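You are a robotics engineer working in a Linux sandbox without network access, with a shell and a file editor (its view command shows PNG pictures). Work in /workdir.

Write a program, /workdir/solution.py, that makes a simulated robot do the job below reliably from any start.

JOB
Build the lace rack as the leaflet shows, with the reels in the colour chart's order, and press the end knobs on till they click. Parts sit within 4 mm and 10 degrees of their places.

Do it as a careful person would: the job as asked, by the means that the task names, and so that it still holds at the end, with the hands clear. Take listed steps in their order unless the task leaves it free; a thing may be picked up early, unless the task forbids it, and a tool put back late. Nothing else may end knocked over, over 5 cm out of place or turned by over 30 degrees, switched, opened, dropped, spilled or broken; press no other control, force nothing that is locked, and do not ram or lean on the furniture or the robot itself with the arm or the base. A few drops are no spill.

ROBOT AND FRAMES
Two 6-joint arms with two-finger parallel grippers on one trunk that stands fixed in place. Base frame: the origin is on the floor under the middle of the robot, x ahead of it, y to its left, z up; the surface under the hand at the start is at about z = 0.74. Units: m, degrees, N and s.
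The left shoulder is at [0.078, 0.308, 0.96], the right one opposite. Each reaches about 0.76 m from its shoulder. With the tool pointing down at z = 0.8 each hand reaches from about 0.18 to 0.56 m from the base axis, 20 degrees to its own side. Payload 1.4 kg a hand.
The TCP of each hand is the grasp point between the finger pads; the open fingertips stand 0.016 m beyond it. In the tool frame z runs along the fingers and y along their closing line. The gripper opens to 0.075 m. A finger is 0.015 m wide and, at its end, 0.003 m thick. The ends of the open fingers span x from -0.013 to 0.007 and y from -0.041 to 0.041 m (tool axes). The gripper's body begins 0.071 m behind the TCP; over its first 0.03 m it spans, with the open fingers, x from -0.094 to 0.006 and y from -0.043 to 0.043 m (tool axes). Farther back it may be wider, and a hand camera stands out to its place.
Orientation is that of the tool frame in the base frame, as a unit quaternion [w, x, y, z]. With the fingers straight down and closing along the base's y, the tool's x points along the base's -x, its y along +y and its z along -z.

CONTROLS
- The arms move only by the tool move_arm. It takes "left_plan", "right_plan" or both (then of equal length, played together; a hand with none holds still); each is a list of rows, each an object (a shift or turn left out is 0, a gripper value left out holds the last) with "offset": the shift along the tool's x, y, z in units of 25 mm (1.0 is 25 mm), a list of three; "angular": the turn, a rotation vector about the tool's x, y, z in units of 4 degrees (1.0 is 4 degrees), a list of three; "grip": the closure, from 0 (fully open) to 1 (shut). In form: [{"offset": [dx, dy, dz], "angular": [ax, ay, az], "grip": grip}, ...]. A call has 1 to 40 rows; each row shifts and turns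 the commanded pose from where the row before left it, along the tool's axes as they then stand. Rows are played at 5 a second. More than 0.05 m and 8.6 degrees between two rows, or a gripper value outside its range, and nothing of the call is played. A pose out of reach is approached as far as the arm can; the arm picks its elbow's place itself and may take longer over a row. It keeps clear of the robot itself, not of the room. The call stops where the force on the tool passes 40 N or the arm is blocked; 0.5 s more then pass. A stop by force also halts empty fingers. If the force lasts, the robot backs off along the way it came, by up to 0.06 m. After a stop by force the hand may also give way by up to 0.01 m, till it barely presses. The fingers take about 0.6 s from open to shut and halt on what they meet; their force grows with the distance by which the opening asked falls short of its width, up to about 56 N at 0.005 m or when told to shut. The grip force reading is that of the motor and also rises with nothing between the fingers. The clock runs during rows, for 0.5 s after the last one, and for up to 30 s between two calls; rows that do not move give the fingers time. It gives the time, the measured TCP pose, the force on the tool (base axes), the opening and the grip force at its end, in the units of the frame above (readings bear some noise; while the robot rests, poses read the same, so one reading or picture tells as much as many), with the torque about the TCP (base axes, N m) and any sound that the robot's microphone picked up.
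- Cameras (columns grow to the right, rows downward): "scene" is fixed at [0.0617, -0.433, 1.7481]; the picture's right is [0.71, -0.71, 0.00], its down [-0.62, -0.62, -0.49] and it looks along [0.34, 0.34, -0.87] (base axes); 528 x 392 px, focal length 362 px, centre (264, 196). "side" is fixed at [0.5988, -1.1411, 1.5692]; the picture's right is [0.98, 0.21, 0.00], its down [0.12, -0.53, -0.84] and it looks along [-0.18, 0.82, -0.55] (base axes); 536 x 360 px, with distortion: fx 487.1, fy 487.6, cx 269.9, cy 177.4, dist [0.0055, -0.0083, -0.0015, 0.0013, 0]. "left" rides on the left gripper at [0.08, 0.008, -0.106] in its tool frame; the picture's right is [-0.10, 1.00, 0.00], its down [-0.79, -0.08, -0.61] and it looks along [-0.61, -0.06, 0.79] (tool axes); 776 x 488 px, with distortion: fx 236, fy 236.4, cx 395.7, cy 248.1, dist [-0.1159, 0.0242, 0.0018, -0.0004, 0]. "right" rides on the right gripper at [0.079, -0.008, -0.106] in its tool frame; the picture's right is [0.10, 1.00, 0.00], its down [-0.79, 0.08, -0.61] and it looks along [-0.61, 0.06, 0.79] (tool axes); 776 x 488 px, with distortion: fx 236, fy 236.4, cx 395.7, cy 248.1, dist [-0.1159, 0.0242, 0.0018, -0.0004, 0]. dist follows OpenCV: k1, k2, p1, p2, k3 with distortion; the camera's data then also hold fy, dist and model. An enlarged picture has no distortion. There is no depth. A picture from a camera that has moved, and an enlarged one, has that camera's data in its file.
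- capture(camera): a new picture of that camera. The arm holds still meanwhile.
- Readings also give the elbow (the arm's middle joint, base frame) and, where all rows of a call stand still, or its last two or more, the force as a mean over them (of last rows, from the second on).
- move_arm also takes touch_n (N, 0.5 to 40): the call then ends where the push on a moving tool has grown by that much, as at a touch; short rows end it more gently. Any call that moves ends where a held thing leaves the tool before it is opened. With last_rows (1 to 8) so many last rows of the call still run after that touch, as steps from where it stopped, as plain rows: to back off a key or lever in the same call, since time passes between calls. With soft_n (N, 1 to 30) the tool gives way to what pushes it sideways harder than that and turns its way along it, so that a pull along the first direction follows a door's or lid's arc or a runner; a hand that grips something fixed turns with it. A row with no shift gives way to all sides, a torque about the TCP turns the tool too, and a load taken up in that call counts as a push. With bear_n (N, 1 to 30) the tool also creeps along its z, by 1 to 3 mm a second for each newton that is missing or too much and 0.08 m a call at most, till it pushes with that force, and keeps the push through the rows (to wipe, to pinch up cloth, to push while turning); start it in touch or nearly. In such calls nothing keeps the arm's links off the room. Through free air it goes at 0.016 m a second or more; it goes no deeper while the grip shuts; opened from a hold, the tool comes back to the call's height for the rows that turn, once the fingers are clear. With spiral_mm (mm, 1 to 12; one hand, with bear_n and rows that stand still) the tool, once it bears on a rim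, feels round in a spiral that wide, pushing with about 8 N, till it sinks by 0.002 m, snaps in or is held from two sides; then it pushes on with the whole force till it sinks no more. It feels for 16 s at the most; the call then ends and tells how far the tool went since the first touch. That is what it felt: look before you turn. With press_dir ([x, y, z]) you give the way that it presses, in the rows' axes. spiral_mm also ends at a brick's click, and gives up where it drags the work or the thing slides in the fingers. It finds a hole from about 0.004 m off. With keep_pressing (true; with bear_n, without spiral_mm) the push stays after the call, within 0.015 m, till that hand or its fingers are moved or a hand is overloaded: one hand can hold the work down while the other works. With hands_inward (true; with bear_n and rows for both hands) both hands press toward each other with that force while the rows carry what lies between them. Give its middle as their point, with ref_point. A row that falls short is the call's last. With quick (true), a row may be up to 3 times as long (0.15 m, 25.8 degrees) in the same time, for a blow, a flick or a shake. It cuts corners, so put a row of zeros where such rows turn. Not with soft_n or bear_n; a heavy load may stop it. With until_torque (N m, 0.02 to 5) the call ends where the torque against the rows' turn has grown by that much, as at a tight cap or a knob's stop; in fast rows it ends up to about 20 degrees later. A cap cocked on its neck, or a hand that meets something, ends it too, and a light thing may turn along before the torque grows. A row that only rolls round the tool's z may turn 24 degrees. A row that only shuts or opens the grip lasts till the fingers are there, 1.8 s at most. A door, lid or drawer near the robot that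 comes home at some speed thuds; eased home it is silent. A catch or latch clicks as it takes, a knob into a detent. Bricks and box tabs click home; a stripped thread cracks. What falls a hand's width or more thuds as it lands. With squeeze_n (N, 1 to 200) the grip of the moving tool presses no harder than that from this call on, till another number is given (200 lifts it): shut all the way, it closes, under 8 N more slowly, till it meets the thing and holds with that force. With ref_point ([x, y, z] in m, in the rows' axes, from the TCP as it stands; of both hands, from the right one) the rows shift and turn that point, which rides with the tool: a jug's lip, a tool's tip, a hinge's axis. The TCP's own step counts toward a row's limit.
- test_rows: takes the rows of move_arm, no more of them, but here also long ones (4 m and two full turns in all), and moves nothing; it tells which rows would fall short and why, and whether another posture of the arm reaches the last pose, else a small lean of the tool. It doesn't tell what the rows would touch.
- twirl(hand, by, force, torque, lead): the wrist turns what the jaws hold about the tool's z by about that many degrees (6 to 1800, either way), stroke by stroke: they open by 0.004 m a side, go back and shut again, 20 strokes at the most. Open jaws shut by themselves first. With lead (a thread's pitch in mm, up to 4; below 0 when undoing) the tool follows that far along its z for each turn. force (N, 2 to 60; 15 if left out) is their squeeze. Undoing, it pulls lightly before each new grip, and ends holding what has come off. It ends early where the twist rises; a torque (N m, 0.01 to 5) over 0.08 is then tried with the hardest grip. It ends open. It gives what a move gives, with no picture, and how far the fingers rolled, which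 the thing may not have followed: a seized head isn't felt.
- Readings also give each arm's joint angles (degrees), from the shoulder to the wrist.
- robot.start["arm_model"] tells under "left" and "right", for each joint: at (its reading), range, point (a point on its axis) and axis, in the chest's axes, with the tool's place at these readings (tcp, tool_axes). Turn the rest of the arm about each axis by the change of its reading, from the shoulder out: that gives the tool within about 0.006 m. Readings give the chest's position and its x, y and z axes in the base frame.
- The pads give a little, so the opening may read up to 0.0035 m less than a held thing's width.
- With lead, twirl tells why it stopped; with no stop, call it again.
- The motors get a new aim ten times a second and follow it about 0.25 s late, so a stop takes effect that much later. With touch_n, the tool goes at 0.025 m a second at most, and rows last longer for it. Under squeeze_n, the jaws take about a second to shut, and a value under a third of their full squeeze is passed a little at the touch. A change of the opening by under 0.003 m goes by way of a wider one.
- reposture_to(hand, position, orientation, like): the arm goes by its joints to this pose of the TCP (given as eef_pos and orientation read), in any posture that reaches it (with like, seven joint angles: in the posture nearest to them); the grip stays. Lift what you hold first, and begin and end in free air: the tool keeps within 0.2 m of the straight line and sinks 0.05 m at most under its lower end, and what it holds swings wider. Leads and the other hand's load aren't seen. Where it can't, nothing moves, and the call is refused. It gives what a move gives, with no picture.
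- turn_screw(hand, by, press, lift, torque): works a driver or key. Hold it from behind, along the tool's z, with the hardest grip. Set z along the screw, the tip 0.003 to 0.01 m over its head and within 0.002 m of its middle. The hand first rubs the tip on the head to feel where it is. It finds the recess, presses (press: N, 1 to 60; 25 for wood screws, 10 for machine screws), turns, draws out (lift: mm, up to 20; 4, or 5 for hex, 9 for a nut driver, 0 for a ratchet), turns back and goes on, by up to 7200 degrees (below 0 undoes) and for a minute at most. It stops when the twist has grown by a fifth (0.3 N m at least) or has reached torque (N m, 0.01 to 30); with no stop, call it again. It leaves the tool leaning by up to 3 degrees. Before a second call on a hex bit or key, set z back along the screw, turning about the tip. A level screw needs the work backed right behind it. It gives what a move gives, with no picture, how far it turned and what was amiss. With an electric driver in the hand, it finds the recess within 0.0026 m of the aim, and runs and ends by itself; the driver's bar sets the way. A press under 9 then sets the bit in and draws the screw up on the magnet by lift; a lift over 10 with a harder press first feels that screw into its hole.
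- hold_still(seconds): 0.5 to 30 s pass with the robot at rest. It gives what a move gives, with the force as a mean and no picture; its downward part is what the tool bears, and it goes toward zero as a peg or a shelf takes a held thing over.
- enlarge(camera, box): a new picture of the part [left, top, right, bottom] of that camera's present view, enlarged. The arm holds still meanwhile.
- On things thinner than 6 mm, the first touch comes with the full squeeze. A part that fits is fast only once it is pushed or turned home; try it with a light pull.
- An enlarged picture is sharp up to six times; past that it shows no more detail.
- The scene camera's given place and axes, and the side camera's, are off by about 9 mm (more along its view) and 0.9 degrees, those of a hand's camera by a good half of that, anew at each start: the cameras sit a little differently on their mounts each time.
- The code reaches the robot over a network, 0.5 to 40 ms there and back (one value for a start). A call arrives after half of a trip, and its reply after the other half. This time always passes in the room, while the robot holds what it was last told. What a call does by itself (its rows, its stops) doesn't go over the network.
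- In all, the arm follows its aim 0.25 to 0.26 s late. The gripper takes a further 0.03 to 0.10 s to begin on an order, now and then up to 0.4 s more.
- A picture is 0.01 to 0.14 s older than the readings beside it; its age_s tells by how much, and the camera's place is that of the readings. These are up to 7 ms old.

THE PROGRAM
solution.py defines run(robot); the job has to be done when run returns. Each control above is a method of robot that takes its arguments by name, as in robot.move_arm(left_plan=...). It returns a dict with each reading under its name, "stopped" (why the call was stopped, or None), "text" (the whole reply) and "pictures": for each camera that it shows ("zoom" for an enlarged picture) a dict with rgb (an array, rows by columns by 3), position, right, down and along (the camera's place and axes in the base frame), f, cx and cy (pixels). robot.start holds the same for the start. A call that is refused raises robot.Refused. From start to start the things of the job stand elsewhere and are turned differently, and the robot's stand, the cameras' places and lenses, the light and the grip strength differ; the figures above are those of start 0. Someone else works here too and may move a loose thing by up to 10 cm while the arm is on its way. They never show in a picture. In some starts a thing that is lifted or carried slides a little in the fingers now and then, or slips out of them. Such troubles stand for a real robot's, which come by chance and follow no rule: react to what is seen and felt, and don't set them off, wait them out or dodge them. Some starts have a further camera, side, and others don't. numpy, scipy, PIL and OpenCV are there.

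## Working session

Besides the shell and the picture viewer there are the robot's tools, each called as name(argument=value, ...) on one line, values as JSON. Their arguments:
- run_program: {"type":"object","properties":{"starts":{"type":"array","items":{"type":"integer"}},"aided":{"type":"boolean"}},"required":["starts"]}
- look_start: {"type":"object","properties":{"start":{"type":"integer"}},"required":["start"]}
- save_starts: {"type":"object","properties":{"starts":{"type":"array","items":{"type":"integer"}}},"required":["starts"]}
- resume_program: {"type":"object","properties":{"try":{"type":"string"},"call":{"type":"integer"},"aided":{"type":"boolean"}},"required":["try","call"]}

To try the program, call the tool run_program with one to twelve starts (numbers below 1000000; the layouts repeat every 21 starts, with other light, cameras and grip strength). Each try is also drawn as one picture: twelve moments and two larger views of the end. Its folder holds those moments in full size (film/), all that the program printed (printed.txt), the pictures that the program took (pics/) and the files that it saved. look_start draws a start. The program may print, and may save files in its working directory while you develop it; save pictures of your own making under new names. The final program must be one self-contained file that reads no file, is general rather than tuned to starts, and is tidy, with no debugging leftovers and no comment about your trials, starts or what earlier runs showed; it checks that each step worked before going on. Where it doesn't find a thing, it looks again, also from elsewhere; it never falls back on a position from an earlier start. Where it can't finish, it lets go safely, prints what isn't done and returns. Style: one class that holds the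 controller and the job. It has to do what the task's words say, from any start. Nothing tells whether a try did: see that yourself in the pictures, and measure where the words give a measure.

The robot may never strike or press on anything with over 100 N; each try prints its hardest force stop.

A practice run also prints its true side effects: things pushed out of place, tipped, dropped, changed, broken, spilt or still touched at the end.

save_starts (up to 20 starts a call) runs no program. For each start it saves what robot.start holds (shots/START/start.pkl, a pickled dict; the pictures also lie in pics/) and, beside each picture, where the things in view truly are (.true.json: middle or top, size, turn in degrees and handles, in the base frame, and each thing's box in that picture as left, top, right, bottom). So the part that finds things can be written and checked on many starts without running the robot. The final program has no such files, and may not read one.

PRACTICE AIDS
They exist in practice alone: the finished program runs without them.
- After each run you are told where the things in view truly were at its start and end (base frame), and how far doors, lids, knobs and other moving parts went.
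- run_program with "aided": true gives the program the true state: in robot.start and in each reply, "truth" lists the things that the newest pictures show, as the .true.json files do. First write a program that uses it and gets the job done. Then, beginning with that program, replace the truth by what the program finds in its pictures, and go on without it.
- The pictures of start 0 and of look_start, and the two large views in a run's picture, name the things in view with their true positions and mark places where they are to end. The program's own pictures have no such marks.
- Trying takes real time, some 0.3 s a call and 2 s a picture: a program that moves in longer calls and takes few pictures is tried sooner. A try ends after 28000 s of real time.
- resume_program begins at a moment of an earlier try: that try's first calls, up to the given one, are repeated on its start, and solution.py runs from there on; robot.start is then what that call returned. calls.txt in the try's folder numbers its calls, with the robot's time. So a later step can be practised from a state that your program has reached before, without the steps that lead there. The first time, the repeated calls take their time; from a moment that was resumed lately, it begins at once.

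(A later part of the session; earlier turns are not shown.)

```bash
cd /workdir; cat dev/src/10_geom.py dev/src/20_belief.py
```

```text
"""Builds the lace rack with two soft arms and their hand cameras.

One Kalman filter holds the errors of the arms and cameras and the pose of every part. Parts are found
by colour and measured by fitting their edges. Each part is measured against its place, in one picture,
just before it goes in, and is looked at again afterwards.

The rack's own axes: x runs along the rods to their tips, y toward the high step, z up.
"""
from contextlib import contextmanager
from functools import lru_cache
from types import SimpleNamespace

import cv2
import numpy as np
from scipy.optimize import linear_sum_assignment
from scipy.sparse import coo_matrix
from scipy.sparse.csgraph import dijkstra
from scipy.spatial import ConvexHull

MM, DEG = 0.001, np.pi / 180
X, Y, Z = np.eye(3)
inv, norm = np.linalg.inv, np.linalg.norm
TABLE = 0.74

# The rack, as the leaflet and the colour chart show it: rods from low to high, reels from the upright out.
CHART = (('red', 'orange', 'yellow', 'green'), ('teal', 'blue', 'purple', 'pink'), ('black', 'white', 'brown', 'grey'))
REELS = [colour for row in CHART for colour in row]
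RODS = ['low rod', 'middle rod', 'high rod']
KNOBS = ['first knob', 'second knob', 'third knob']
PLATE, WALL, SLOT = 12 * MM, 34 * MM, -47.7 * MM
HOLES = np.array([[0, -75, 68], [0, 0, 103], [0, 75, 138]]) * MM
CRADLES = {'reel tray': np.array([(x, y, 36) for x in (-82.5, -27.5, 27.5, 82.5) for y in (-90, 0, 90)]) * MM,
           'rod tray': np.array([(4, y, 24) for y in (-55, 0, 55)]) * MM}
BOARD_HALF, ROD_HALF, HEAD, REEL_HALF, KNOB_HALF = np.array([14, 65.5, 17, 9, 10.5]) * MM

# Colours beside the table's: log red / green, log blue / green, log brightness.
TINTS = {'slate': (-0.07, 0.12, -1.0), 'walnut': (0.24, -0.15, -0.75), 'oak': (0.19, -0.2, -0.65),
         'brass': (0.18, -0.55, -0.4), 'red': (0.74, 0.05, -0.8), 'orange': (0.5, -0.34, -0.42),
         'yellow': (0.13, -0.83, -0.38), 'green': (-0.48, -0.22, -0.8), 'teal': (-0.67, 0.15, -0.67),
         'blue': (-0.27, 0.6, -0.75), 'purple': (0.25, 0.62, -0.74), 'pink': (0.44, 0.31, -0.3),
         'black': (-0.04, 0.06, -1.06), 'white': (-0.02, 0.09, 0.11), 'brown': (0.24, -0.13, -0.95),
         'grey': (-0.03, 0.09, -0.29)}
FINISH = {'base': ['slate', 'walnut'], 'upright': ['oak'], **dict.fromkeys(RODS, ['brass']),
          **dict.fromkeys(KNOBS, ['walnut']), **{reel: [reel] for reel in REELS},
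          'reel tray': ['oak'] + REELS, 'rod tray': ['oak', 'brass']}

# The arms: each joint's axis and the link that follows it, its range, stiffness and lag from friction.
SIDE, OTHER = {'left': 1, 'right': -1}, {'left': 'right', 'right': 'left'}
AXES = (Z, Y, Y, Y, X, Z)
LINKS = np.array([[20, 0, 0], [0, 0, 264], [-60, 0, 245], [0, 0, 74], [0, 0, 166.3], [44, 0, 0]]) * MM
LOWEST, HIGHEST = np.array([[-100, -60, 24, -84, -84, -114], [100, 110, 160, 84, 84, 114]]) * DEG
STIFFNESS = np.array([80, 80, 80, 10, 10, 10.])
LAG = np.array([0.28, 0.72, 0.5, 0.42, 0.45, 0.31]) * DEG
OPEN = 75 * MM

# Balls that cover the forearm and the wrist, in the axes of each joint's link.
BALL, BALLS = 36 * MM, {2: [(-60, 0, 110), (-60, 0, 180), (-60, 0, 245)], 3: [(0, 0, 40), (-35, 0, 70), (-70, 0, 70)],
                        4: [(0, 0, 0), (0, 0, 35)]}

# Places of the base (x, y, yaw) at which the left hand reaches all rods' heads and the right hand their tips.
STATIONS = np.array([[370, 70, -97], [390, 40, -98], [410, 10, -104], [410, -10, -105]]) * [MM, MM, DEG]


class Trouble(Exception):
    """A step did not work."""


# ---------------------------------------------------------------- poses and kinematics

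def unit(v):
    return v / np.maximum(norm(v, axis=-1, keepdims=True), 1e-12)


def pose(place=(0, 0, 0), turn=(0, 0, 0)):
    """The 4 x 4 pose with this place and this rotation vector or matrix."""
    turn = np.asarray(turn, float)
    out = np.eye(4)
    out[:3, :3] = turn if turn.ndim == 2 else cv2.Rodrigues(turn)[0]
    out[:3, 3] = place
    return out


def spin(axis, degrees):
    return pose(turn=axis * degrees * DEG)


def nudge(step):
    return pose(step[:3], step[3:])


def gap(a, b):
    """The shift and turn, in a's axes, that take pose a to pose b."""
    step = inv(a) @ b
    return np.r_[step[:3, 3], cv2.Rodrigues(step[:3, :3])[0].ravel()]


def apply(frame, points):
    return points @ frame[:3, :3].T + frame[:3, 3]


def skew(v):
    return np.array([[0, -v[2], v[1]], [v[2], 0, -v[0]], [-v[1], v[0], 0]])


def seen_from(child):
    """The matrix that turns a small motion of a frame into that of a child fixed in it."""
    back = child[:3, :3].T
    out = np.zeros((6, 6))
    out[:3, :3] = out[3:, 3:] = back
    out[:3, 3:] = -back @ skew(child[:3, 3])
    return out


def heading(frame):
    """The direction of a frame's x axis on the table, in degrees."""
    return np.arctan2(frame[1, 0], frame[0, 0]) / DEG


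def downward(place, yaw=0, tilt=0):
    """The tool pointing down, and by tilt toward the direction yaw, with its camera trailing."""
    return pose(place) @ spin(Z, yaw) @ spin(Y, 180 - tilt)


def spread(shift, turn):
    """Standard deviations of a pose, given in mm and degrees."""
    return np.r_[np.broadcast_to(shift, 3) * MM, np.broadcast_to(turn, 3) * DEG]


def forward(hand, joints):
    """The tool's pose, and how it moves in its own axes with each joint."""
    turn, place = np.eye(3), np.array([0.06, 0.3 * SIDE[hand], 0.96])
    axes, pivots = np.zeros((2, 6, 3))
    for i in range(6):
        axes[i], pivots[i] = turn @ AXES[i], place
        turn = turn @ cv2.Rodrigues(AXES[i] * joints[i])[0]
        place = place + turn @ LINKS[i]
    return pose(place, turn), np.c_[np.cross(axes, place - pivots) @ turn, axes @ turn].T


def inverse(hand, tool):
    """The joint angles for a tool pose; the elbow comes out straight where the pose is too far."""
    x, y, z = apply(tool, -LINKS[4] - LINKS[5]) - [0.06, 0.3 * SIDE[hand], 0.96]
    azimuth = np.arctan2(y, x)
    turn = cv2.Rodrigues(-Z * azimuth)[0] @ tool[:3, :3]
    pitch = np.arctan2(-turn[0, 2], -turn[2, 2]) + np.pi
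    out, up = np.hypot(x, y) - LINKS[0, 0] - LINKS[3, 2] * np.sin(pitch), z - LINKS[3, 2] * np.cos(pitch)
    upper, fore = norm(LINKS[1]), norm(LINKS[2])
    bend = np.arccos(np.clip((out ** 2 + up ** 2 - upper ** 2 - fore ** 2) / (2 * upper * fore), -1, 1))
    shoulder = np.arctan2(out, up) - np.arctan2(fore * np.sin(bend), upper + fore * np.cos(bend))
    elbow = bend + np.arctan2(-LINKS[2, 0], LINKS[2, 2])
    return np.array([azimuth, shoulder, elbow, pitch - shoulder - elbow,
                     -np.arcsin(np.clip(turn[1, 2], -1, 1)), np.arctan2(turn[1, 0], turn[1, 1])])


def limbs(hand, tool):
    """The middles of the balls round an arm whose tool has this pose."""
    frame, middles = pose((0.06, 0.3 * SIDE[hand], 0.96)), []
    for i, angle in enumerate(inverse(hand, tool)[:5]):
        frame = frame @ pose(LINKS[i - 1] if i else 0, AXES[i] * angle)
        middles += [apply(frame, np.array(ball) * MM) for ball in BALLS.get(i, ())]
    return np.array(middles)


def leeway(joints):
    """The degrees left to the nearest end of a joint's range."""
    return np.minimum(joints - LOWEST, HIGHEST - joints).min() / DEG


def eased(count):
    """Fractions of a way that start and end gently."""
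    return np.sin(np.arange(1, count + 1) / count * np.pi / 2) ** 2


# ---------------------------------------------------------------- shapes (sizes in mm)
# An edge sample is a row: place, tangent, the normals of its two faces, 1 if it only shows as an outline,
# and the number of its edge.
# A solid is a convex body, given by its planes.

def straight(a, b, one, other, count, outline=1):
    a, b = np.asarray(a, float), np.asarray(b, float)
    along = (np.arange(count)[:, None] + 0.5) / count
    return np.c_[(a + along * (b - a)) * MM, np.tile(np.r_[unit(b - a), unit(one), unit(other), outline], (count, 1))]


def circle(x, radius, one, other, count=24, outline=1, at=(0, 0, 0)):
    """A ring round the x axis; the faces' normals are given as (axial, radial)."""
    angle = np.arange(count) * 2 * np.pi / count
    out = np.c_[0 * angle, np.cos(angle), np.sin(angle)]
    faces = [unit(axial * X + radial * out) for axial, radial in (one, other)]
    return np.c_[(x * X + radius * out) * MM + at, np.cross(X, out), faces[0], faces[1], np.full(count, outline)]


def flanks(start, end, radius, count, eye):
    """The two outlines of a cylinder round the x axis."""
    distance = max(np.hypot(eye[1], eye[2]) / MM, 1e-6)
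    angles = np.arctan2(eye[2], eye[1]) + np.array([1, -1]) * np.arccos(min(radius / distance, 1))
    rows = []
    for angle in angles:
        out = np.array([0, np.cos(angle), np.sin(angle)])
        face = unit(eye) if distance > 1.2 * radius else -unit(eye)
        rows.append(straight(start * X + radius * out, end * X + radius * out, face, face, count, 0))
    return rows


def solid(points):
    planes = np.unique(ConvexHull(np.asarray(points) * MM).equations.round(5), axis=0)
    return np.resize(planes, (18, 4))


def moved(solids, frame):
    """The solids of a body that stands at this pose."""
    return solids @ inv(frame)


def box(xs, ys, zs):
    return solid([(x, y, z) for x in xs for y in ys for z in zs])


def drum(start, end, radius):
    angles = np.arange(12) * np.pi / 6
    return solid([(x, radius * np.cos(a), radius * np.sin(a)) for x in (start, end) for a in angles])


def lattice(xs, ys, zs):
    return np.stack(np.meshgrid(xs, ys, zs, indexing='ij'), -1).reshape(-1, 3) * MM


def hoops(xs, radius, count=8):
    return np.vstack([circle(x, radius, (1, 0), (1, 0), count)[:, :3] for x in xs])


def numbered(edges, first=0):
    return np.vstack([np.c_[edge, np.full(len(edge), first + i)] for i, edge in enumerate(edges)] + [np.zeros((0, 14))])


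def shape(edges, solids, skin, cylinders=(), weight=0.0, middle=(0, 0, 0), contents=()):
    """A part's model: edge samples, solids, points on its skin, cylinders, weight in N, centre of mass."""
    return SimpleNamespace(edges=numbered(edges), solids=np.array(solids), skin=skin, cylinders=cylinders,
                           weight=weight, middle=np.array(middle) * MM, filled=np.array(solids + list(contents)))


def rim(length, width):
    """Points round a rectangle on the table, given by its half sizes."""
    return np.vstack([lattice((-length, length), np.linspace(-width, width, 15), [0]),
                      lattice(np.linspace(-length, length, 13)[1:-1], (-width, width), [0])])


def base_shape():
    slot, edges, solids = SLOT / MM, [], [box((-92.5, 92.5), (-128, 128), (0, 12))]
    for side in (1, -1):
        for out, along, half, length, count in ((side * X, Y, 92.5, 124, 24), (side * Y, X, 128, 88, 18)):
            for inset, z, one, other in ((2, 12, Z, Z + out), (0, 10, Z + out, out), (0, 2, out, out - Z),
                                         (2, 0, out - Z, -Z)):
                mid = out * (half - inset) + z * Z
                edges.append(straight(mid - length * along, mid + length * along, one, other, count))
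        out, end = side * X, side * Y
        for half, z, one, other, outline, length in ((26.2, 34, out, Z, 1, 124), (26.2, 12, out, out, 0, 124),
                                                     (14.5, 32, Z - out, -out, 1, 112),
                                                     (16.5, 34, Z, Z - out, 1, 112)):
            x = slot + side * half
            edges.append(straight((x, -length, z), (x, length, z), one, other, 20, outline))
        edges += [straight((slot - 26, side * 125, 34), (slot + 26, side * 125, 34), end, Z, 6),
                  straight((slot - 26, side * 125, 12), (slot + 26, side * 125, 12), end, end, 6, 0),
                  straight((slot - 14, side * 113.5, 32), (slot + 14, side * 113.5, 32), Z - end, -end, 4)]
        edges += [straight((slot + side * 26.2, k * 125, 12), (slot + side * 26.2, k * 125, 34), out, k * Y, 4)
                  for k in (1, -1)]
        solids += [box((slot + side * 14.5, slot + side * 26.2), (-125, 125), (0, 34)),
                   box((slot - 15, slot + 15), (side * 113.5, side * 125), (0, 34))]
    return shape(edges, solids, rim(92.5, 128))


def upright_shape():
    def corner(y, z, start):
        return [(y + 20 * np.cos(a), z + 20 * np.sin(a)) for a in np.linspace(start, start - 90, 4) * DEG]

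    outline = ([(-112.5, 0)] + corner(-92.5, 78, 180) + [(-37.5, 98)] + corner(-17.5, 113, 180) + [(37.5, 133)]
               + corner(57.5, 148, 180) + corner(92.5, 148, 90) + [(112.5, 0), (-112.5, 0)])
    edges = []
    for side in (1, -1):
        for (y0, z0), (y1, z1) in zip(outline, outline[1:]):
            edges.append(straight((side * 14, y0, z0), (side * 14, y1, z1), side * X, np.array([0, z0 - z1, y1 - y0]),
                                  int(np.hypot(y1 - y0, z1 - z0) / 7) + 1))
        edges += [circle(side * 14, 5.5, (side, 0), (side, 0), 16, 0, hole) for hole in HOLES]
    steps = ([(-112.5, 0), (-37.5, 0), (-37.5, 98)] + corner(-92.5, 78, 180),
             [(-37.5, 0), (37.5, 0), (37.5, 133)] + corner(-17.5, 113, 180),
             [(37.5, 0), (112.5, 0)] + corner(57.5, 148, 180) + corner(92.5, 148, 90))
    solids = [solid([(x, y, z) for x in (-14, 14) for y, z in step]) for step in steps]
    return shape(edges, solids, lattice((-14, 14), np.linspace(-112.5, 112.5, 12), (0, 45, 90)), (), 4.3, (0, 13, 70))


def turned(profile, count, creases=()):
    """The rings and cylinders of a turned part, from the corners (x, radius) of its profile."""
    faces = [(-1, 0)] + [(r0 - r1, x1 - x0) for (x0, r0), (x1, r1) in zip(profile, profile[1:])] + [(1, 0)]
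    rings = [circle(x, r, faces[i], faces[i + 1], count, i not in creases) for i, (x, r) in enumerate(profile)]
    return rings, [(x0, x1, r0, int((x1 - x0) / 5) + 4) for (x0, r0), (x1, r1) in zip(profile, profile[1:])
                   if r0 == r1 and x1 - x0 > 3]


def rod_shape():
    edges, cylinders = turned([(-65.5, 7.9), (-63.5, 9.9), (-49.5, 9.9), (-48.5, 8.9), (-48.5, 4), (63.7, 4), (65.5, 2.5)], 20)
    return shape(edges[:4] + edges[5:], [drum(-65.5, -48.5, 10), drum(-48.5, 65.5, 4)],
                 np.vstack([hoops((-65, -49), 10), hoops(np.linspace(-40, 65, 8), 4, 4)]), cylinders, 0.9, (-26, 0, 0))


def reel_shape():
    edges, cylinders = turned([(-9, 29), (-7.8, 29), (-7.8, 27.6), (7.8, 27.6), (7.8, 29), (9, 29)], 40)
    for side in (1, -1):
        face = (side, 0)
        edges += [circle(side * 9, 13.5, face, face, 20, 0), circle(side * 9, 7, face, (0, -1), 16)]
    return shape(edges[:2] + edges[4:], [drum(-9, 9, 27)], hoops((-9, 9), 29, 12), cylinders, 0.3)


def tray_shape(length, width, cradles, content, marks):
    """A board of these half sizes, with a content's solids and some of its edges in each cradle."""
    edges = [np.c_[mark[:, :3] + cradle, mark[:, 3:]] for cradle in cradles for mark in marks]
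    for out, along, half, span in ((X, Y, length, width), (-X, Y, length, width), (Y, X, width, length),
< truncated lines 317-601 >
... it can of movable ones."""
    def apart(spot):
        miss = spots - spot
        return np.hypot(norm(miss[..., :2], axis=-1), 0.25 * np.sin(miss[..., 2] / 2)) / (10 * MM)

    spots = lattice(np.arange(260, 660, 10), np.arange(-200, 250, 10), np.arange(-180, 180, 7.5)) * [1, 1, DEG / MM]
    size = (40, 45, 48)
    rooms = [np.concatenate([room_round_base(some, points) for some in np.split(spots, 40)]) for points in (fixed, movable)]
    far = spots[:, 0] + np.abs(np.cos(spots[:, 2])) * 92.5 * MM + np.abs(np.sin(spots[:, 2])) * 128 * MM
    toll = (1 + (np.maximum(25 * MM - rooms[0], 0) / (5 * MM)) ** 2 + 2.0 * (rooms[1] < 20 * MM)
            + (np.maximum(max(0.33, edge + 0.1) - spots[:, 0], 0) / (10 * MM)) ** 2
            + np.maximum(far - 0.57, 0) / (20 * MM))
    cells = np.arange(len(spots))
    steps = np.rint(lattice((-1, 0, 1), (-1, 0, 1), (-1, 0, 1))[:13] / MM).astype(int)
    ends = [np.ravel_multi_index(np.unravel_index(cells, size) + step[:, None], size, ('clip', 'clip', 'wrap'))
            for step in steps]
    costs = [norm(step * [1, 1, 1.6]) * (toll + toll[end]) / 2 for step, end in zip(steps, ends)]
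    first = int(np.argmin(apart(start)))
    graph = coo_matrix((np.concatenate(costs), (np.tile(cells, 13), np.concatenate(ends))), (len(cells),) * 2)
    cost, before = dijkstra(graph, False, first, True)
    cost += 6 * np.min([apart(station) for station in STATIONS], 0) ** 2 + 8 * toll
    cost[first] -= 25
    way = [int(np.argmin(cost))]
    while way[-1] != first:
        way.append(before[way[-1]])
    return np.vstack([start, spots[way[-2::-1]] if len(way) > 1 else spots[:0]])
class LaceRack:
    """The controller and the job."""

    # Each arm's share of the filter, with how far off it may be at first.
    ERRORS = {'joints': np.array([1.2, 1.2, 1.2, 3, 3, 3]) * DEG, 'sag': np.array([0, 0.02, 0.03, 0.06, 0.06, 0]),
              'stand': np.full(3, 3 * MM), 'tool': spread((2, 2, 2), 0.5), 'wobble': spread(1.2, 0.3),
              'camera': spread((4, 4, 7), 0.5)}

    def __init__(self, robot):
        self.robot, self.rng = robot, np.random.default_rng(0)
        self.slots, sizes = {}, []
        shares = [((hand, kind), size) for hand in SIDE for kind, size in self.ERRORS.items()]
        for key, size in shares + [(name, np.zeros(6)) for name in SHAPES]:
            self.slots[key] = slice(len(sizes), len(sizes) + len(size))
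            sizes += list(size)
        self.state, self.cover = np.zeros(len(sizes)), np.diag(np.square(sizes))
        self.parent, self.local, self.known, self.arms = {}, {}, set(), {}
        for hand in SIDE:
            tool, picture = self.read_tool(robot.start, hand), robot.start['pictures'][hand]
            self.arms[hand] = SimpleNamespace(
                joints=inverse(hand, tool), command=tool, width=OPEN, held=None, sense=np.zeros(6),
                lead=np.array([-LAG, LAG]), push=np.zeros(6), mount=inv(tool) @ self.read_camera(picture),
                lens=self.make_view(hand, picture), table=None, shut=False, origin=None, way_out=None)
        self.steadied, self.heard, self.edge, self.shifted = None, '', None, set()

    # ------------------------------------------------------------ what is where

    @staticmethod
    def read_tool(reply, hand):
        w, *axis = unit(np.array(reply[hand + '_orientation'], float))
        return pose(reply[hand + '_eef_pos'], np.eye(3) + 2 * w * skew(axis) + 2 * skew(axis) @ skew(axis))

    @staticmethod
    def read_camera(picture):
        left, _, right = np.linalg.svd(np.array([picture['right'], picture['down'], picture['along']]).T)
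        return pose(picture['position'], left @ right)

    def error(self, hand, kind):
        return self.state[self.slots[hand, kind]]

    def chain(self, name):
        """The true pose of a hand, of (hand, 'camera') or of a part, and how it moves with the filter's state."""
        if name is None:
            return np.eye(4), np.zeros((6, len(self.state)))
        if name in SIDE:
            joints = self.arms[name].joints
            lever = self.levers(name, joints)
            flange, motion = forward(name, joints + self.error(name, 'joints') + lever * self.error(name, 'sag'))
            rates = np.zeros((6, len(self.state)))
            rates[:, self.slots[name, 'joints']], rates[:, self.slots[name, 'sag']] = motion, motion * lever
            rates[:3, self.slots[name, 'stand']] = flange[:3, :3].T
            rates[:, self.slots[name, 'tool']] = rates[:, self.slots[name, 'wobble']] = np.eye(6)
            tool = nudge(self.error(name, 'tool') + self.error(name, 'wobble'))
            return pose(self.error(name, 'stand')) @ flange @ tool, rates
        parent, local = (self.parent[name], self.local[name]) if name in SHAPES else (name[0], self.arms[name[0]].mount)
        frame, rates = self.chain(parent)
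        local = local @ nudge(self.state[self.slots[name]])
        rates = seen_from(local) @ rates
        rates[:, self.slots[name]] = np.eye(6)
        return frame @ local, rates

    @staticmethod
    def levers(hand, joints):
        tool, motion = forward(hand, joints)
        return tool[2, :3] @ motion[:3]

    def where(self, name, seen_by=None):
        return inv(self.chain(seen_by)[0]) @ self.chain(name)[0]

    def joints_for(self, hand, tool):
        """The joint readings at which the tool truly has this pose."""
        flange = pose(-self.error(hand, 'stand')) @ tool @ inv(nudge(self.error(hand, 'tool') + self.error(hand, 'wobble')))
        joints = inverse(hand, flange) - self.error(hand, 'joints')
        return joints - self.levers(hand, joints) * self.error(hand, 'sag')

    def tool_at(self, hand, joints):
        """The true pose of the tool at these joint readings."""
        true = joints + self.error(hand, 'joints') + self.levers(hand, joints) * self.error(hand, 'sag')
        return (pose(self.error(hand, 'stand')) @ forward(hand, true)[0]
                @ nudge(self.error(hand, 'tool') + self.error(hand, 'wobble')))

    def put(self, name, parent, local, doubt, axes=None):
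        """Starts a part's estimate afresh: on the table (parent None), in a hand or on another part."""
        slot = self.slots[name]
        self.parent[name], self.local[name] = parent, local
        self.state[slot] = self.cover[slot] = self.cover[:, slot] = 0
        self.known.add(name)
        self.loosen(name, doubt, axes)

    def lose(self, name):
        """Notes that a part is not where it was thought to be, and gives up the step."""
        self.known.discard(name)
        raise Trouble('the %s is not where it was' % name)

    def attach(self, name, parent, nominal=None, kept=np.ones(6)):
        """Hands a part over to a new parent. In all but the kept motions it takes the nominal pose there."""
        placed, rates = self.relative(name, parent)
        local = placed if nominal is None else nudge(kept * gap(np.eye(4), placed @ inv(nominal))) @ nominal
        change, slot = np.eye(len(self.state)), self.slots[name]
        change[slot] = seen_from(local) * kept @ seen_from(inv(placed)) @ rates
        self.parent[name], self.local[name], self.state[slot] = parent, local, 0
        self.cover = change @ self.cover @ change.T

    def loosen(self, key, doubt, axes=None):
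        """Adds doubt to an estimate, in its own axes or in those given."""
        root = np.diag(doubt) if axes is None else seen_from(inv(axes) @ self.where(key)) * doubt
        self.cover[self.slots[key], self.slots[key]] += root @ root.T

    def take_joints(self, hand, joints):
        """Notes a new reading. The play in the joints forgets itself as the arm moves."""
        arm, slot = self.arms[hand], self.slots[hand, 'wobble']
        kept = np.exp(-np.maximum(np.abs(joints - arm.joints) - 0.15 * DEG, 0).sum() / (25 * DEG))
        self.state[slot] *= kept
        self.cover[slot] *= kept
        self.cover[:, slot] *= kept
        self.loosen((hand, 'wobble'), self.ERRORS['wobble'] * np.sqrt(1 - kept ** 2))
        arm.joints = joints

    def solids(self, leave_out=()):
        """The solids of all known parts but those left out, in the base frame."""
        found = [moved(SHAPES[name].solids, self.where(name)) for name in sorted(self.known - set(leave_out))]
        return np.vstack(found + [TABLE_AND_DECK[:0]])

    def obstacles(self, leave_out=()):
        return np.vstack([self.solids(leave_out), TABLE_AND_DECK])

    def outline(self, names):
        """Points on the skin of those of these parts that are known."""
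        return np.vstack([apply(self.where(name), SHAPES[name].skin) for name in names if name in self.known]
                         + [np.zeros((0, 3))])

    def hand_solids(self, hand):
        return moved(finger_shape(self.arms[hand].width).solids, self.where(hand))

    # ------------------------------------------------------------ measuring

    @staticmethod
    def make_view(hand, picture):
        return SimpleNamespace(hand=hand, rgb=picture['rgb'], fx=picture['f'], fy=picture.get('fy', picture['f']),
                               cx=picture['cx'], cy=picture['cy'], dist=picture.get('dist', np.zeros(5)), blurred={})

    def window(self, hand, points, border=12):
        """The part of a hand's view that shows these points, or None where that is most of it."""
        lens = self.arms[hand].lens
        pixels = project(lens, apply(inv(self.where((hand, 'camera'))), points))
        pixels, size = pixels[pixels[:, 0] > 0], np.array(lens.rgb.shape[1::-1])
        part = max(((np.ptp(pixels, axis=0) + 2 * border) / size).max(), 1 / 5) if len(pixels) else 1
        if part > 0.6:
            return None
        corner = np.clip((pixels.min(0) + pixels.max(0) - part * size) / 2, 0, (1 - part) * size)
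        return [int(v) for v in np.r_[corner, corner + part * size]]

    def picture(self, hand, window=None):
        """A picture from a hand's camera, enlarged if a window is given."""
        arm = self.arms[hand]
        if window:
            picture = self.robot.enlarge(camera=hand, box=window)['pictures']['zoom']
        else:
            picture = self.robot.capture(camera=hand)['pictures'][hand]
        self.take_joints(hand, inverse(hand, self.read_camera(picture) @ inv(arm.mount)))
        view = self.make_view(hand, picture)
        view.joints, view.width = arm.joints, arm.width
        return view

    def in_front(self, view, leave_out=()):
        """All that may hide a part, in the camera's axes."""
        hands = [self.hand_solids(hand) - [0, 0, 0, 1.5 * MM] for hand in SIDE]
        parts = self.solids(leave_out) + [0, 0, 0, 0.3 * MM]
        return moved(np.vstack(hands + [parts]), inv(self.where((view.hand, 'camera'))))

    def relative(self, name, seen_by):
        """A pose in another's axes, and how it moves with the filter's state."""
        (frame, rates), (origin, origin_rates) = self.chain(name), self.chain(seen_by)
        placed = inv(origin) @ frame
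        return placed, rates - seen_from(placed) @ origin_rates

    def match(self, view, name):
        """Fits a part's edges, or the hand's own fingers, to a picture without changing the estimate."""
        own = name in SIDE
        placed, rates = self.relative(name, (view.hand, 'camera'))
        noise = np.diag(spread(0.25, 0.12) ** 2)
        fit = fit_edges(view, finger_shape(self.arms[name].width) if own else SHAPES[name], placed,
                        rates @ self.cover @ rates.T + noise, None if own else self.in_front(view, [name]), self.rng)
        if fit:
            fit.name, fit.camera, fit.noise = name, (view.hand, 'camera'), noise
        return fit

    def accept(self, fit):
        """Updates the filter with a fit."""
        before = self.state.copy()
        for _ in range(3):
            placed, rates = self.relative(fit.name, fit.camera)
            shared = self.cover @ rates.T
            gain = shared @ inv(np.eye(6) + fit.information @ (rates @ shared + fit.noise))
            miss = gap(placed, fit.pose) + rates @ (self.state - before)
            self.state = before + gain @ (fit.information @ miss + fit.pull)
        self.cover = self.cover - gain @ fit.information @ shared.T
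        self.cover = (self.cover + self.cover.T) / 2

    def allow_shift(self, name):
        """Adds the doubt by which a part may have slid in the fingers, or shifted where it lies."""
        parent = self.parent[name]
        if parent in SIDE:
            self.loosen(name, spread((4, 0.5, 4), (2, 9, 2)), self.where(parent))
        elif parent == 'base':
            self.loosen(name, spread((2, 2, 0.5), (0.3, 2.5, 0.7)))
        elif parent == 'upright':
            self.loosen(name, spread((4, 0.5, 1), (0.1, 2, 1)), self.where(parent) @ pose(HOLES[RODS.index(name)]))
        elif parent in RODS:
            self.loosen(name, spread((4, 1.5, 1.5), 3))
        else:
            self.loosen(name, spread((6, 6, 3), (0.5, 0.5, 3)), pose(self.where(name)[:3, 3]))

    def measure(self, view, name, least=0.45):
        """Measures a part in a picture, and tells whether it is there. A held or ill-fitting one may have shifted."""
        fit = self.match(view, name)
        if fit and name in SHAPES and (self.parent[name] in SIDE or fit.support < 0.55 or fit.surprise > 4):
            cover = self.cover.copy()
            self.allow_shift(name)
            wider = self.match(view, name)
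            if wider and wider.support > least + 0.05 and (fit.surprise > 4 or wider.support > fit.support + 0.12):
                self.note('  SHIFTED', name, self.parent[name])
                self.shifted.add(name)
                fit = wider
            else:
                self.cover = cover
        good = fit is not None and fit.support >= least and fit.surprise < 6
        if good:
            self.accept(fit)
        return good

    def close_up(self, hand, names, border=12):
        points = np.vstack([apply(self.where(name), SHAPES[name].edges[:, :3]) for name in names])
        return self.picture(hand, self.window(hand, points, border))

    def check_hold(self, hand):
        """Looks closely at a held part, and tells whether it has slid in the fingers."""
        name = self.arms[hand].held
        self.shifted.discard(name)
        for border in (18, 35, 60):
            if self.measure(self.close_up(hand, [name], border), name):
                return name in self.shifted
            self.note('  UNSEEN IN HAND', name)
            self.loosen(name, spread((7, 0.5, 7), (2, 14, 2)), self.where(hand))
            self.shifted.add(name)
        raise Trouble('the %s does not sit well in the fingers' % name)

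    def look(self, hand, names, points=None):
        """Takes a picture, enlarged on the points or else on the parts, and returns the parts that it confirms."""
        view = self.close_up(hand, names) if points is None else self.picture(hand, self.window(hand, points))
        return [name for name in names if self.measure(view, name)]
```

```bash
cd /workdir; sed -n 315,604p dev/src/10_geom.py
```

```text
    edges = [np.c_[mark[:, :3] + cradle, mark[:, 3:]] for cradle in cradles for mark in marks]
    for out, along, half, span in ((X, Y, length, width), (-X, Y, length, width), (Y, X, width, length),
                                   (-Y, X, width, length)):
        for z, other in ((6, Z), (0, -Z)):
            edges.append(straight(out * half - along * span + z * Z, out * half + along * span + z * Z, out, other,
                                  int(span / 4)))
    return shape(edges, [box((-length, length), (-width, width), (0, 6))], rim(length, width),
                 contents=[moved(each, pose(cradle)) for cradle in cradles for each in content.solids])


def knob_shape():
    edges, cylinders = turned([(-10.5, 7.5), (-6.5, 11.3), (10.5, 11.3)], 28, [0])
    return shape(edges, [drum(-8.5, 10.5, 11)], hoops((-10.5, 10.5), 11.3), cylinders, 0.1)


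@lru_cache(maxsize=64)
def finger_shape(width):
    """The fingers' outline as their own camera sees it, with the solids of the whole gripper."""
    edges, solids, skin, face = [], [box((-96, 7), (-62, 62), (-300, -59))], [], X - Z
    inner = ((16, -6, 3), (4, -16, 5), (-11, -27, 7.7), (-38, -45, 19.5), (-66, -90, 28))
    for side in (1, -1):
        def at(x, y, z):
            return x, side * (width / MM / 2 + y), z

        for a, b, count in (((6, 0.3, 16), (6, 3.07, 16), 4), ((6, 3.07, 16), (9.3, 5.9, -15.4), 14),
                            ((9.3, 5.9, -15.4), (12.6, 12.4, -40), 16), ((6, 0.3, 16), (-4.8, 0.3, 16), 5),
                            ((-4.8, 0.3, 16), (-16, 0.3, 4), 6), ((-16, 0.3, 4), (-26.5, 0.3, -12), 8),
                            ((-26.5, 0.3, -12), (-39.2, 0.3, -32), 10)):
            edges.append(straight(at(*a), at(*b), face, face, count, 0))
        for pair in zip(inner, inner[1:]):
            solids.append(solid([at(x, y, z) for z, far, thick in pair for x in (6, far) for y in (0, thick)]))
        for z in np.linspace(16, -66, 10):
            far, thick = (np.interp(-z, [-row[0] for row in inner], [row[k] for row in inner]) for k in (1, 2))
            skin += [at(x, y, z) for x in np.linspace(6, far, 4) for y in (0, thick)]
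    body = lattice(np.linspace(-94, 6, 6), np.linspace(-43, 43, 5), (-71, -101))
    camera = np.vstack([lattice((66, 94), (-20, 0, 20), (-120, -92)), lattice((25, 45), [0], [-104])])
    return shape(edges, solids, np.vstack([np.array(skin) * MM, body, camera]))


SHAPES = {'base': base_shape(), 'upright': upright_shape(), **dict.fromkeys(RODS, rod_shape()),
          **dict.fromkeys(REELS, reel_shape()), **dict.fromkeys(KNOBS, knob_shape()),
          'reel tray': tray_shape(116, 136.5, CRADLES['reel tray'], reel_shape(),
                                  [circle(x, 29, (x, 0), (0, 1), 14) for x in (-9, 9)]),
          'rod tray': tray_shape(60, 87, CRADLES['rod tray'], rod_shape(),
                                 [straight((-48, y, 0), (65, y, 0), Z, Z, 8, 0) for y in (-4, 4)]
                                 + [straight((-65, y, 0), (-49, y, 0), Z, Z, 8, 0) for y in (-10.5, 10.5)]
                                 + [circle(x, 10, (x + 57, 0), (0, 1), 30) for x in (-65, -49)])}
TABLE_AND_DECK = np.array([box((-500, 1500), (-1500, 1500), (0, TABLE / MM)), box((-200, 180), (-470, 470), (800, 905))])


def distance(points, solids):
    """How far each point lies outside the nearest solid, at the least."""
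    return (solids[..., :3] @ points.T + solids[..., 3:]).max(1).min(0, initial=1)


def room(hand, tool, points, solids):
    """How far an arm, and these points that ride with its tool, stay from the solids."""
    return min(distance(apply(tool, points), solids).min(), distance(limbs(hand, tool), solids).min() - BALL)


def hidden(points, eye, solids):
    """Which points have a solid between them and the eye."""
    start = solids[..., :3] @ points.T + solids[..., 3:]
    rate = (solids[..., :3] @ eye + solids[..., 3])[..., None] - start
    cut = -start / np.where(np.abs(rate) < 1e-12, 1e-12, rate)
    enter, leave = np.where(rate < 0, cut, 0).max(1), np.where(rate < 0, 1, cut).min(1)
    return (np.minimum(leave, 1) > np.maximum(enter, 0)).any(0)


# ---------------------------------------------------------------- pictures

def project(view, points):
    """The pixels of points in the camera's axes; points out of the view go to (-1, -1)."""
    depth = np.maximum(points[..., 2], 0.01)
    x, y = points[..., 0] / depth, points[..., 1] / depth
    k1, k2, p1, p2, k3 = view.dist
    square = np.minimum(x * x + y * y, 6)
    gain = 1 + square * (k1 + square * (k2 + square * k3))
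    u = view.fx * (x * gain + 2 * p1 * x * y + p2 * (square + 2 * x * x)) + view.cx
    v = view.fy * (y * gain + 2 * p2 * x * y + p1 * (square + 2 * y * y)) + view.cy
    height, width = view.rgb.shape[:2]
    inside = (points[..., 2] > 0.02) & (square < 5) & (u > 2) & (u < width - 3) & (v > 2) & (v < height - 3)
    return np.where(inside[..., None], np.stack([u, v], -1), -1)


def steps_across(view, pixels, normals, reach):
    """For each pixel the four strongest colour steps along its normal: their offsets and weights."""
    stride = 2.0 ** max(-1, np.ceil(np.log2(reach / 24)))
    if stride not in view.blurred:
        view.blurred[stride] = cv2.GaussianBlur(np.sqrt(view.rgb.astype(np.float32) + 8), (0, 0), max(0.7, stride))
    offsets = np.arange(-reach - 2 * stride, reach + 2.1 * stride, stride)
    across = pixels[:, None] + offsets[:, None] * normals[:, None]
    profile = 0
    for aside in (-3 * stride, 0, 3 * stride):
        grid = (across + aside * (normals[:, None, ::-1] * [1, -1])).astype(np.float32)
        profile = profile + cv2.remap(view.blurred[stride], grid[..., 0], grid[..., 1], cv2.INTER_LINEAR,
                                      borderMode=cv2.BORDER_REPLICATE) / 3
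    slope = norm(profile[:, 4:] - profile[:, :-4], axis=2) / 2
    peaks = np.where((slope[:, 1:-1] > slope[:, :-2]) & (slope[:, 1:-1] >= slope[:, 2:]), slope[:, 1:-1], 0)
    rows, best = np.arange(len(pixels))[:, None], np.argsort(-peaks, 1)[:, :4]
    before, top, after = (slope[rows, best + k] for k in range(3))
    fine = np.clip(0.5 * (before - after) / np.minimum(before - 2 * top + after, -1e-6), -0.5, 0.5)
    strength = peaks[rows, best]
    weights = strength ** 2 / (strength ** 2 + 0.15 ** 2) * np.sqrt(strength / (strength[:, :1] + 1e-6))
    return offsets[best + 3] + stride * fine, weights


def fit_steps(rates, offsets, weights, centre, start, widths):
    """Robust least squares: rates @ z meets one offset of each row, with z a unit normal about centre."""
    z = start
    for width in widths:
        likely = weights * np.exp(-0.5 * ((offsets - (rates @ z)[:, None]) / width) ** 2)
        share = likely / (likely.sum(1, keepdims=True) + 0.1) / (2 * width) ** 2
        information = rates.T @ (rates * share.sum(1)[:, None])
        z = np.linalg.solve(information + np.eye(len(z)), rates.T @ (share * offsets).sum(1) + centre)
    return SimpleNamespace(z=z, information=information, support=likely.max(1),
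                           score=likely.max(1).sum() - 0.5 * np.sum((z - centre) ** 2))


def fit_edges(view, model, placed, prior, solids, rng):
    """Moves a model, placed in the camera's axes with this covariance, onto the picture's edges."""
    root, z, reach = np.linalg.cholesky(prior), np.zeros(6), None
    own = model.filled + [0, 0, 0, 0.7 * MM]
    while True:
        frame = placed @ nudge(root @ z)
        eye = inv(frame)[:3, 3]
        edges = np.vstack([model.edges, numbered([e for each in model.cylinders for e in flanks(*each, eye)], 1000)])
        sight = eye - edges[:, :3]
        one, other = (edges[:, 6:9] * sight).sum(1) > 0, (edges[:, 9:12] * sight).sum(1) > 0
        edges = edges[(one | other) & ((edges[:, 12] == 0) | (one != other))]
        points = apply(frame, edges[:, :3])
        pixels, ahead = project(view, points), project(view, points + 1e-5 * edges[:, 3:6] @ frame[:3, :3].T)
        shown = (pixels[:, 0] > 0) & (ahead[:, 0] > 0)
        if solids is not None:
            shown &= ~hidden(edges[:, :3], eye, own) & ~hidden(points, np.zeros(3), solids)
        if shown.sum() < 10:
            return None
        edges, points, pixels = edges[shown], points[shown], pixels[shown]
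        normals = unit(ahead[shown] - pixels)[:, ::-1] * [1, -1]
        pull = np.stack([((project(view, points + 1e-6 * axis) - pixels) * normals).sum(1) * 1e6
                         for axis in frame[:3, :3].T], 1).clip(-1e5, 1e5)
        rates = np.c_[pull, np.cross(edges[:, :3], pull)] @ root
        finest = max(0.6, 0.15 * MM * view.fx / np.median(points[:, 2]))
        starts = [np.zeros(6)]
        if reach is None:
            reach = np.clip(3 * np.percentile(norm(rates, axis=1), 80), 8 * finest, 90)
            trials = rng.normal(size=(500, 6)) * rng.uniform(0.3, 1.4, (500, 1))
            offsets, weights = steps_across(view, pixels, normals, reach)
            misses = offsets[::2] - (trials @ rates[::2].T)[..., None]
            starts += list(trials[np.argsort(-(weights[::2] / (1 + (8 * misses / reach) ** 2)).max(2).sum(1))[:6]])
        else:
            offsets, weights = steps_across(view, pixels, normals, reach)
        widths = np.geomspace(max(reach / 5, 1.4 * finest), max(reach / 16, finest), 7)
        fit = max((fit_steps(rates, offsets, weights, -z, start, widths) for start in starts), key=lambda f: f.score)
        if reach <= 4 * finest:
            break
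        z, reach = z + fit.z, max(reach / 2.5, 4 * finest)
    # Each edge may lie a little off the model as a whole, so that thin parts tell little about their distance.
    slack = (edges[:, 13:] == np.unique(edges[:, 13])) * (0.15 * MM * view.fx / points[:, 2:])
    none = np.zeros(slack.shape[1])
    fit = fit_steps(np.c_[rates, slack], offsets, weights, np.r_[-z, none], np.r_[fit.z, none], [finest] * 3)
    z, both, back = z + fit.z[:6], fit.information, inv(root)
    information = both[:6, :6] - both[:6, 6:] @ np.linalg.solve(both[6:, 6:] + np.eye(len(none)), both[6:, :6])
    return SimpleNamespace(pose=placed @ nudge(root @ z), information=back.T @ information @ back, pull=back.T @ z,
                           surprise=norm(z), support=fit.support.mean(), count=len(pixels), pixels=pixels,
                           supports=fit.support, slack=(edges[:, 13], slack @ fit.z[6:] * points[:, 2] / view.fx / MM))


def tints(rgb):
    logs = np.log(rgb.astype(np.float32) + 4)
    return np.stack([logs[..., 0] - logs[..., 1], logs[..., 2] - logs[..., 1], logs.mean(-1)], -1)


def likeness(seen, colours):
    """How surely each pixel has one of these colours rather than the table's, from 0 to 1."""
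    alike = 0
    for colour in colours:
        tint = np.array(TINTS[colour], np.float32)
        play = 0.05 + 0.22 * norm(tint[:2])
        alike = np.maximum(alike, np.exp(-0.5 * np.square((seen - tint) / np.float32([play, play, 0.3])).sum(-1)))
    table = np.exp(-0.5 * np.square((seen - np.float32([0, 0, -0.15])) / np.float32([0.04, 0.04, 0.3])).sum(-1))
    return alike / (alike + table + 0.1)


def on_table(spot):
    """The pose of a spot (x, y, yaw) on the table."""
    return pose((spot[0], spot[1], TABLE), Z * spot[2])


def turns(name):
    """The turns that leave a part as it is."""
    if name in ('base', 'upright'):
        return [np.eye(4)]
    rolls = [spin(X, angle) for angle in range(0, 360, 10)]
    return rolls + [spin(Z, 180) @ roll for roll in rolls if name in REELS]


def holds(name):
    """The tool's poses in a part's axes for carrying it, best first, with the widths in mm between the fingers."""
    if name == 'base':
        return [(downward((SLOT, 0, WALL - MM), yaw, tilt), 53) for tilt in (0, 15, -15, 25) for yaw in (90, -90)]
    if name == 'upright':
        return [(downward((0, 10 * MM, 121 * MM), 90, tilt), 28) for tilt in (15, 28, 40)]
    if name in RODS:
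        return [(downward((13 * MM, 0, 9 * MM), 180, -20), 8)]
    if name in REELS:
        return [(downward(28 * MM * Z, 90) @ pose(3 * MM * X), 18), (spin(Y, 125) @ pose(-14 * MM * Z), 58)]
    return [(spin(Y, 90 + lean) @ pose(-11.5 * MM * Z), 22) for lean in (0, -20, -35, -45, 45)]


PRESSING_HOLDS = [(pose(-14 * MM * X) @ spin(Y, 123), 22)]


def rests(name):
    """The ways in which a part may lie, the one in which it is laid out first."""
    if name in RODS:
        return [pose(24 * MM * Z), pose(7 * MM * Z) @ spin(Y, 3)]
    if name in REELS:
        return [pose(34 * MM * Z), pose(REEL_HALF * Z) @ spin(Y, 90)]
    if name in KNOBS:
        return [pose(KNOB_HALF * Z) @ spin(Y, angle) for angle in (90, 0)]
    return [np.eye(4)]


def likely_spots(name, rest, view, count, rng):
    """The spots at which a part's silhouette best covers its colour in a picture, with their scores."""
    solids, corners = moved(SHAPES[name].filled, rest), apply(rest, SHAPES[name].edges[:, :3])
    size = np.ptp(corners, axis=0).max()
    margin = np.clip(size / 12, 8 * MM, 18 * MM)
    cloud = rng.uniform(corners.min(0) - margin, corners.max(0) + margin, (6000, 3))
    depth = distance(cloud, solids)
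    probes = np.stack([cloud[depth < -MM][:48], cloud[(depth > margin / 3) & (depth < margin)][:48]], 1).reshape(-1, 3)
    eyes = [[0.35 * np.array([np.cos(a) * np.cos(e), np.sin(a) * np.cos(e), np.sin(e)])
             for e in np.arange(5, 90, 10) * DEG] for a in np.arange(0, 360, 15) * DEG]
    covered = np.array([[hidden(3 * probes - 2 * eye, eye, solids) for eye in row] for row in eyes])
    chart = np.where(view.free, likeness(view.tints, FINISH[name]), -1)

    def sample(points):
        pixels = np.rint(project(view, apply(inv(view.camera), points))).astype(int)
        return np.where(pixels[..., 0] > 0, chart[pixels[..., 1], pixels[..., 0]], -1)

    def score(spots, used):
        place = np.c_[spots[:, :2], np.full(len(spots), TABLE)]
        flat = np.exp(1j * spots[:, 2:]) * (probes[:used, 0] + 1j * probes[:used, 1])
        values = sample(place[:, None] + np.stack([flat.real, flat.imag, 0 * flat.real + probes[:used, 2]], -1))
        eye = unit(view.camera[:3, 3] - place)
        around = np.rint((np.arctan2(eye[:, 1], eye[:, 0]) - spots[:, 2]) / (15 * DEG)).astype(int) % 24
        inside = covered[around, (np.arcsin(eye[:, 2]) / (10 * DEG)).astype(int).clip(0, 8), :used]
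        inside, outside = inside & (values >= 0), ~inside & (values >= 0)
        return ((values * inside).sum(1) / (inside.sum(1) + 0.1 * used)
                - ((values * outside).sum(1) + 0.01 * used) / (outside.sum(1) + 0.03 * used))

    grid = lattice(np.arange(120, 780, 4), np.arange(-720, 780, 4), [TABLE / MM + corners[:, 2].mean() / MM])
    grid = grid[norm(grid[:, :2] - view.camera[:2, 3], axis=1) < 0.42]
    middle = sample(grid)
    best = np.argsort(-middle * rng.uniform(0.4, 1, len(grid)))[:min(1500, (middle > 0.4).sum())]
    yaws = np.arange(0, 360, 360 if abs(rest[2, 0]) > 0.9 else 6 if size > 0.1 else 20) * DEG
    spots = np.c_[np.repeat(grid[best, :2], len(yaws), 0), np.tile(yaws, len(best))]
    for used, kept in ((12, 8000), (32, 2500), (96, 1000)):
        spots = spots[np.argsort(-score(spots, used))[:kept]]
    found = []
    while len(spots) and len(found) < count:
        spot, scale = spots[0], np.array([margin, margin, 3 * margin / size]) / 2
        for shrink in (1, 0.5, 0.25):
            near = np.vstack([spot, spot + rng.normal(size=(80, 3)) * scale * shrink])
            scores = score(near, 96)
            spot = near[np.argmax(scores)]
        found.append((scores.max(), spot))
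        other_way = np.cos(spots[:, 2] - spots[0, 2]) < 0.7 if size > 0.1 else False
        spots = spots[(norm(spots[:, :2] - spots[0, :2], axis=1) > max(size / 4, 25 * MM)) | other_way]
    return found


# ---------------------------------------------------------------- the base's way over the table

def spot_of(frame):
    return np.r_[frame[:2, 3], heading(frame) * DEG]


def room_round_base(spots, points):
    """How far the nearest of these points is from the base's rim, at each spot of the base."""
    local = (points[:, 0] - spots[..., :1] + 1j * (points[:, 1] - spots[..., 1:2])) * np.exp(-1j * spots[..., 2:])
    return np.maximum(np.abs(local.real) - 92.5 * MM, np.abs(local.imag) - 128 * MM).min(-1, initial=1)


def plan_slide(start, fixed, movable, edge):
    """The spots that lead the base to a station: clear of the edge, of fixed points, and if it can of movable ones."""
    def apart(spot):
        miss = spots - spot
        return np.hypot(norm(miss[..., :2], axis=-1), 0.25 * np.sin(miss[..., 2] / 2)) / (10 * MM)
```

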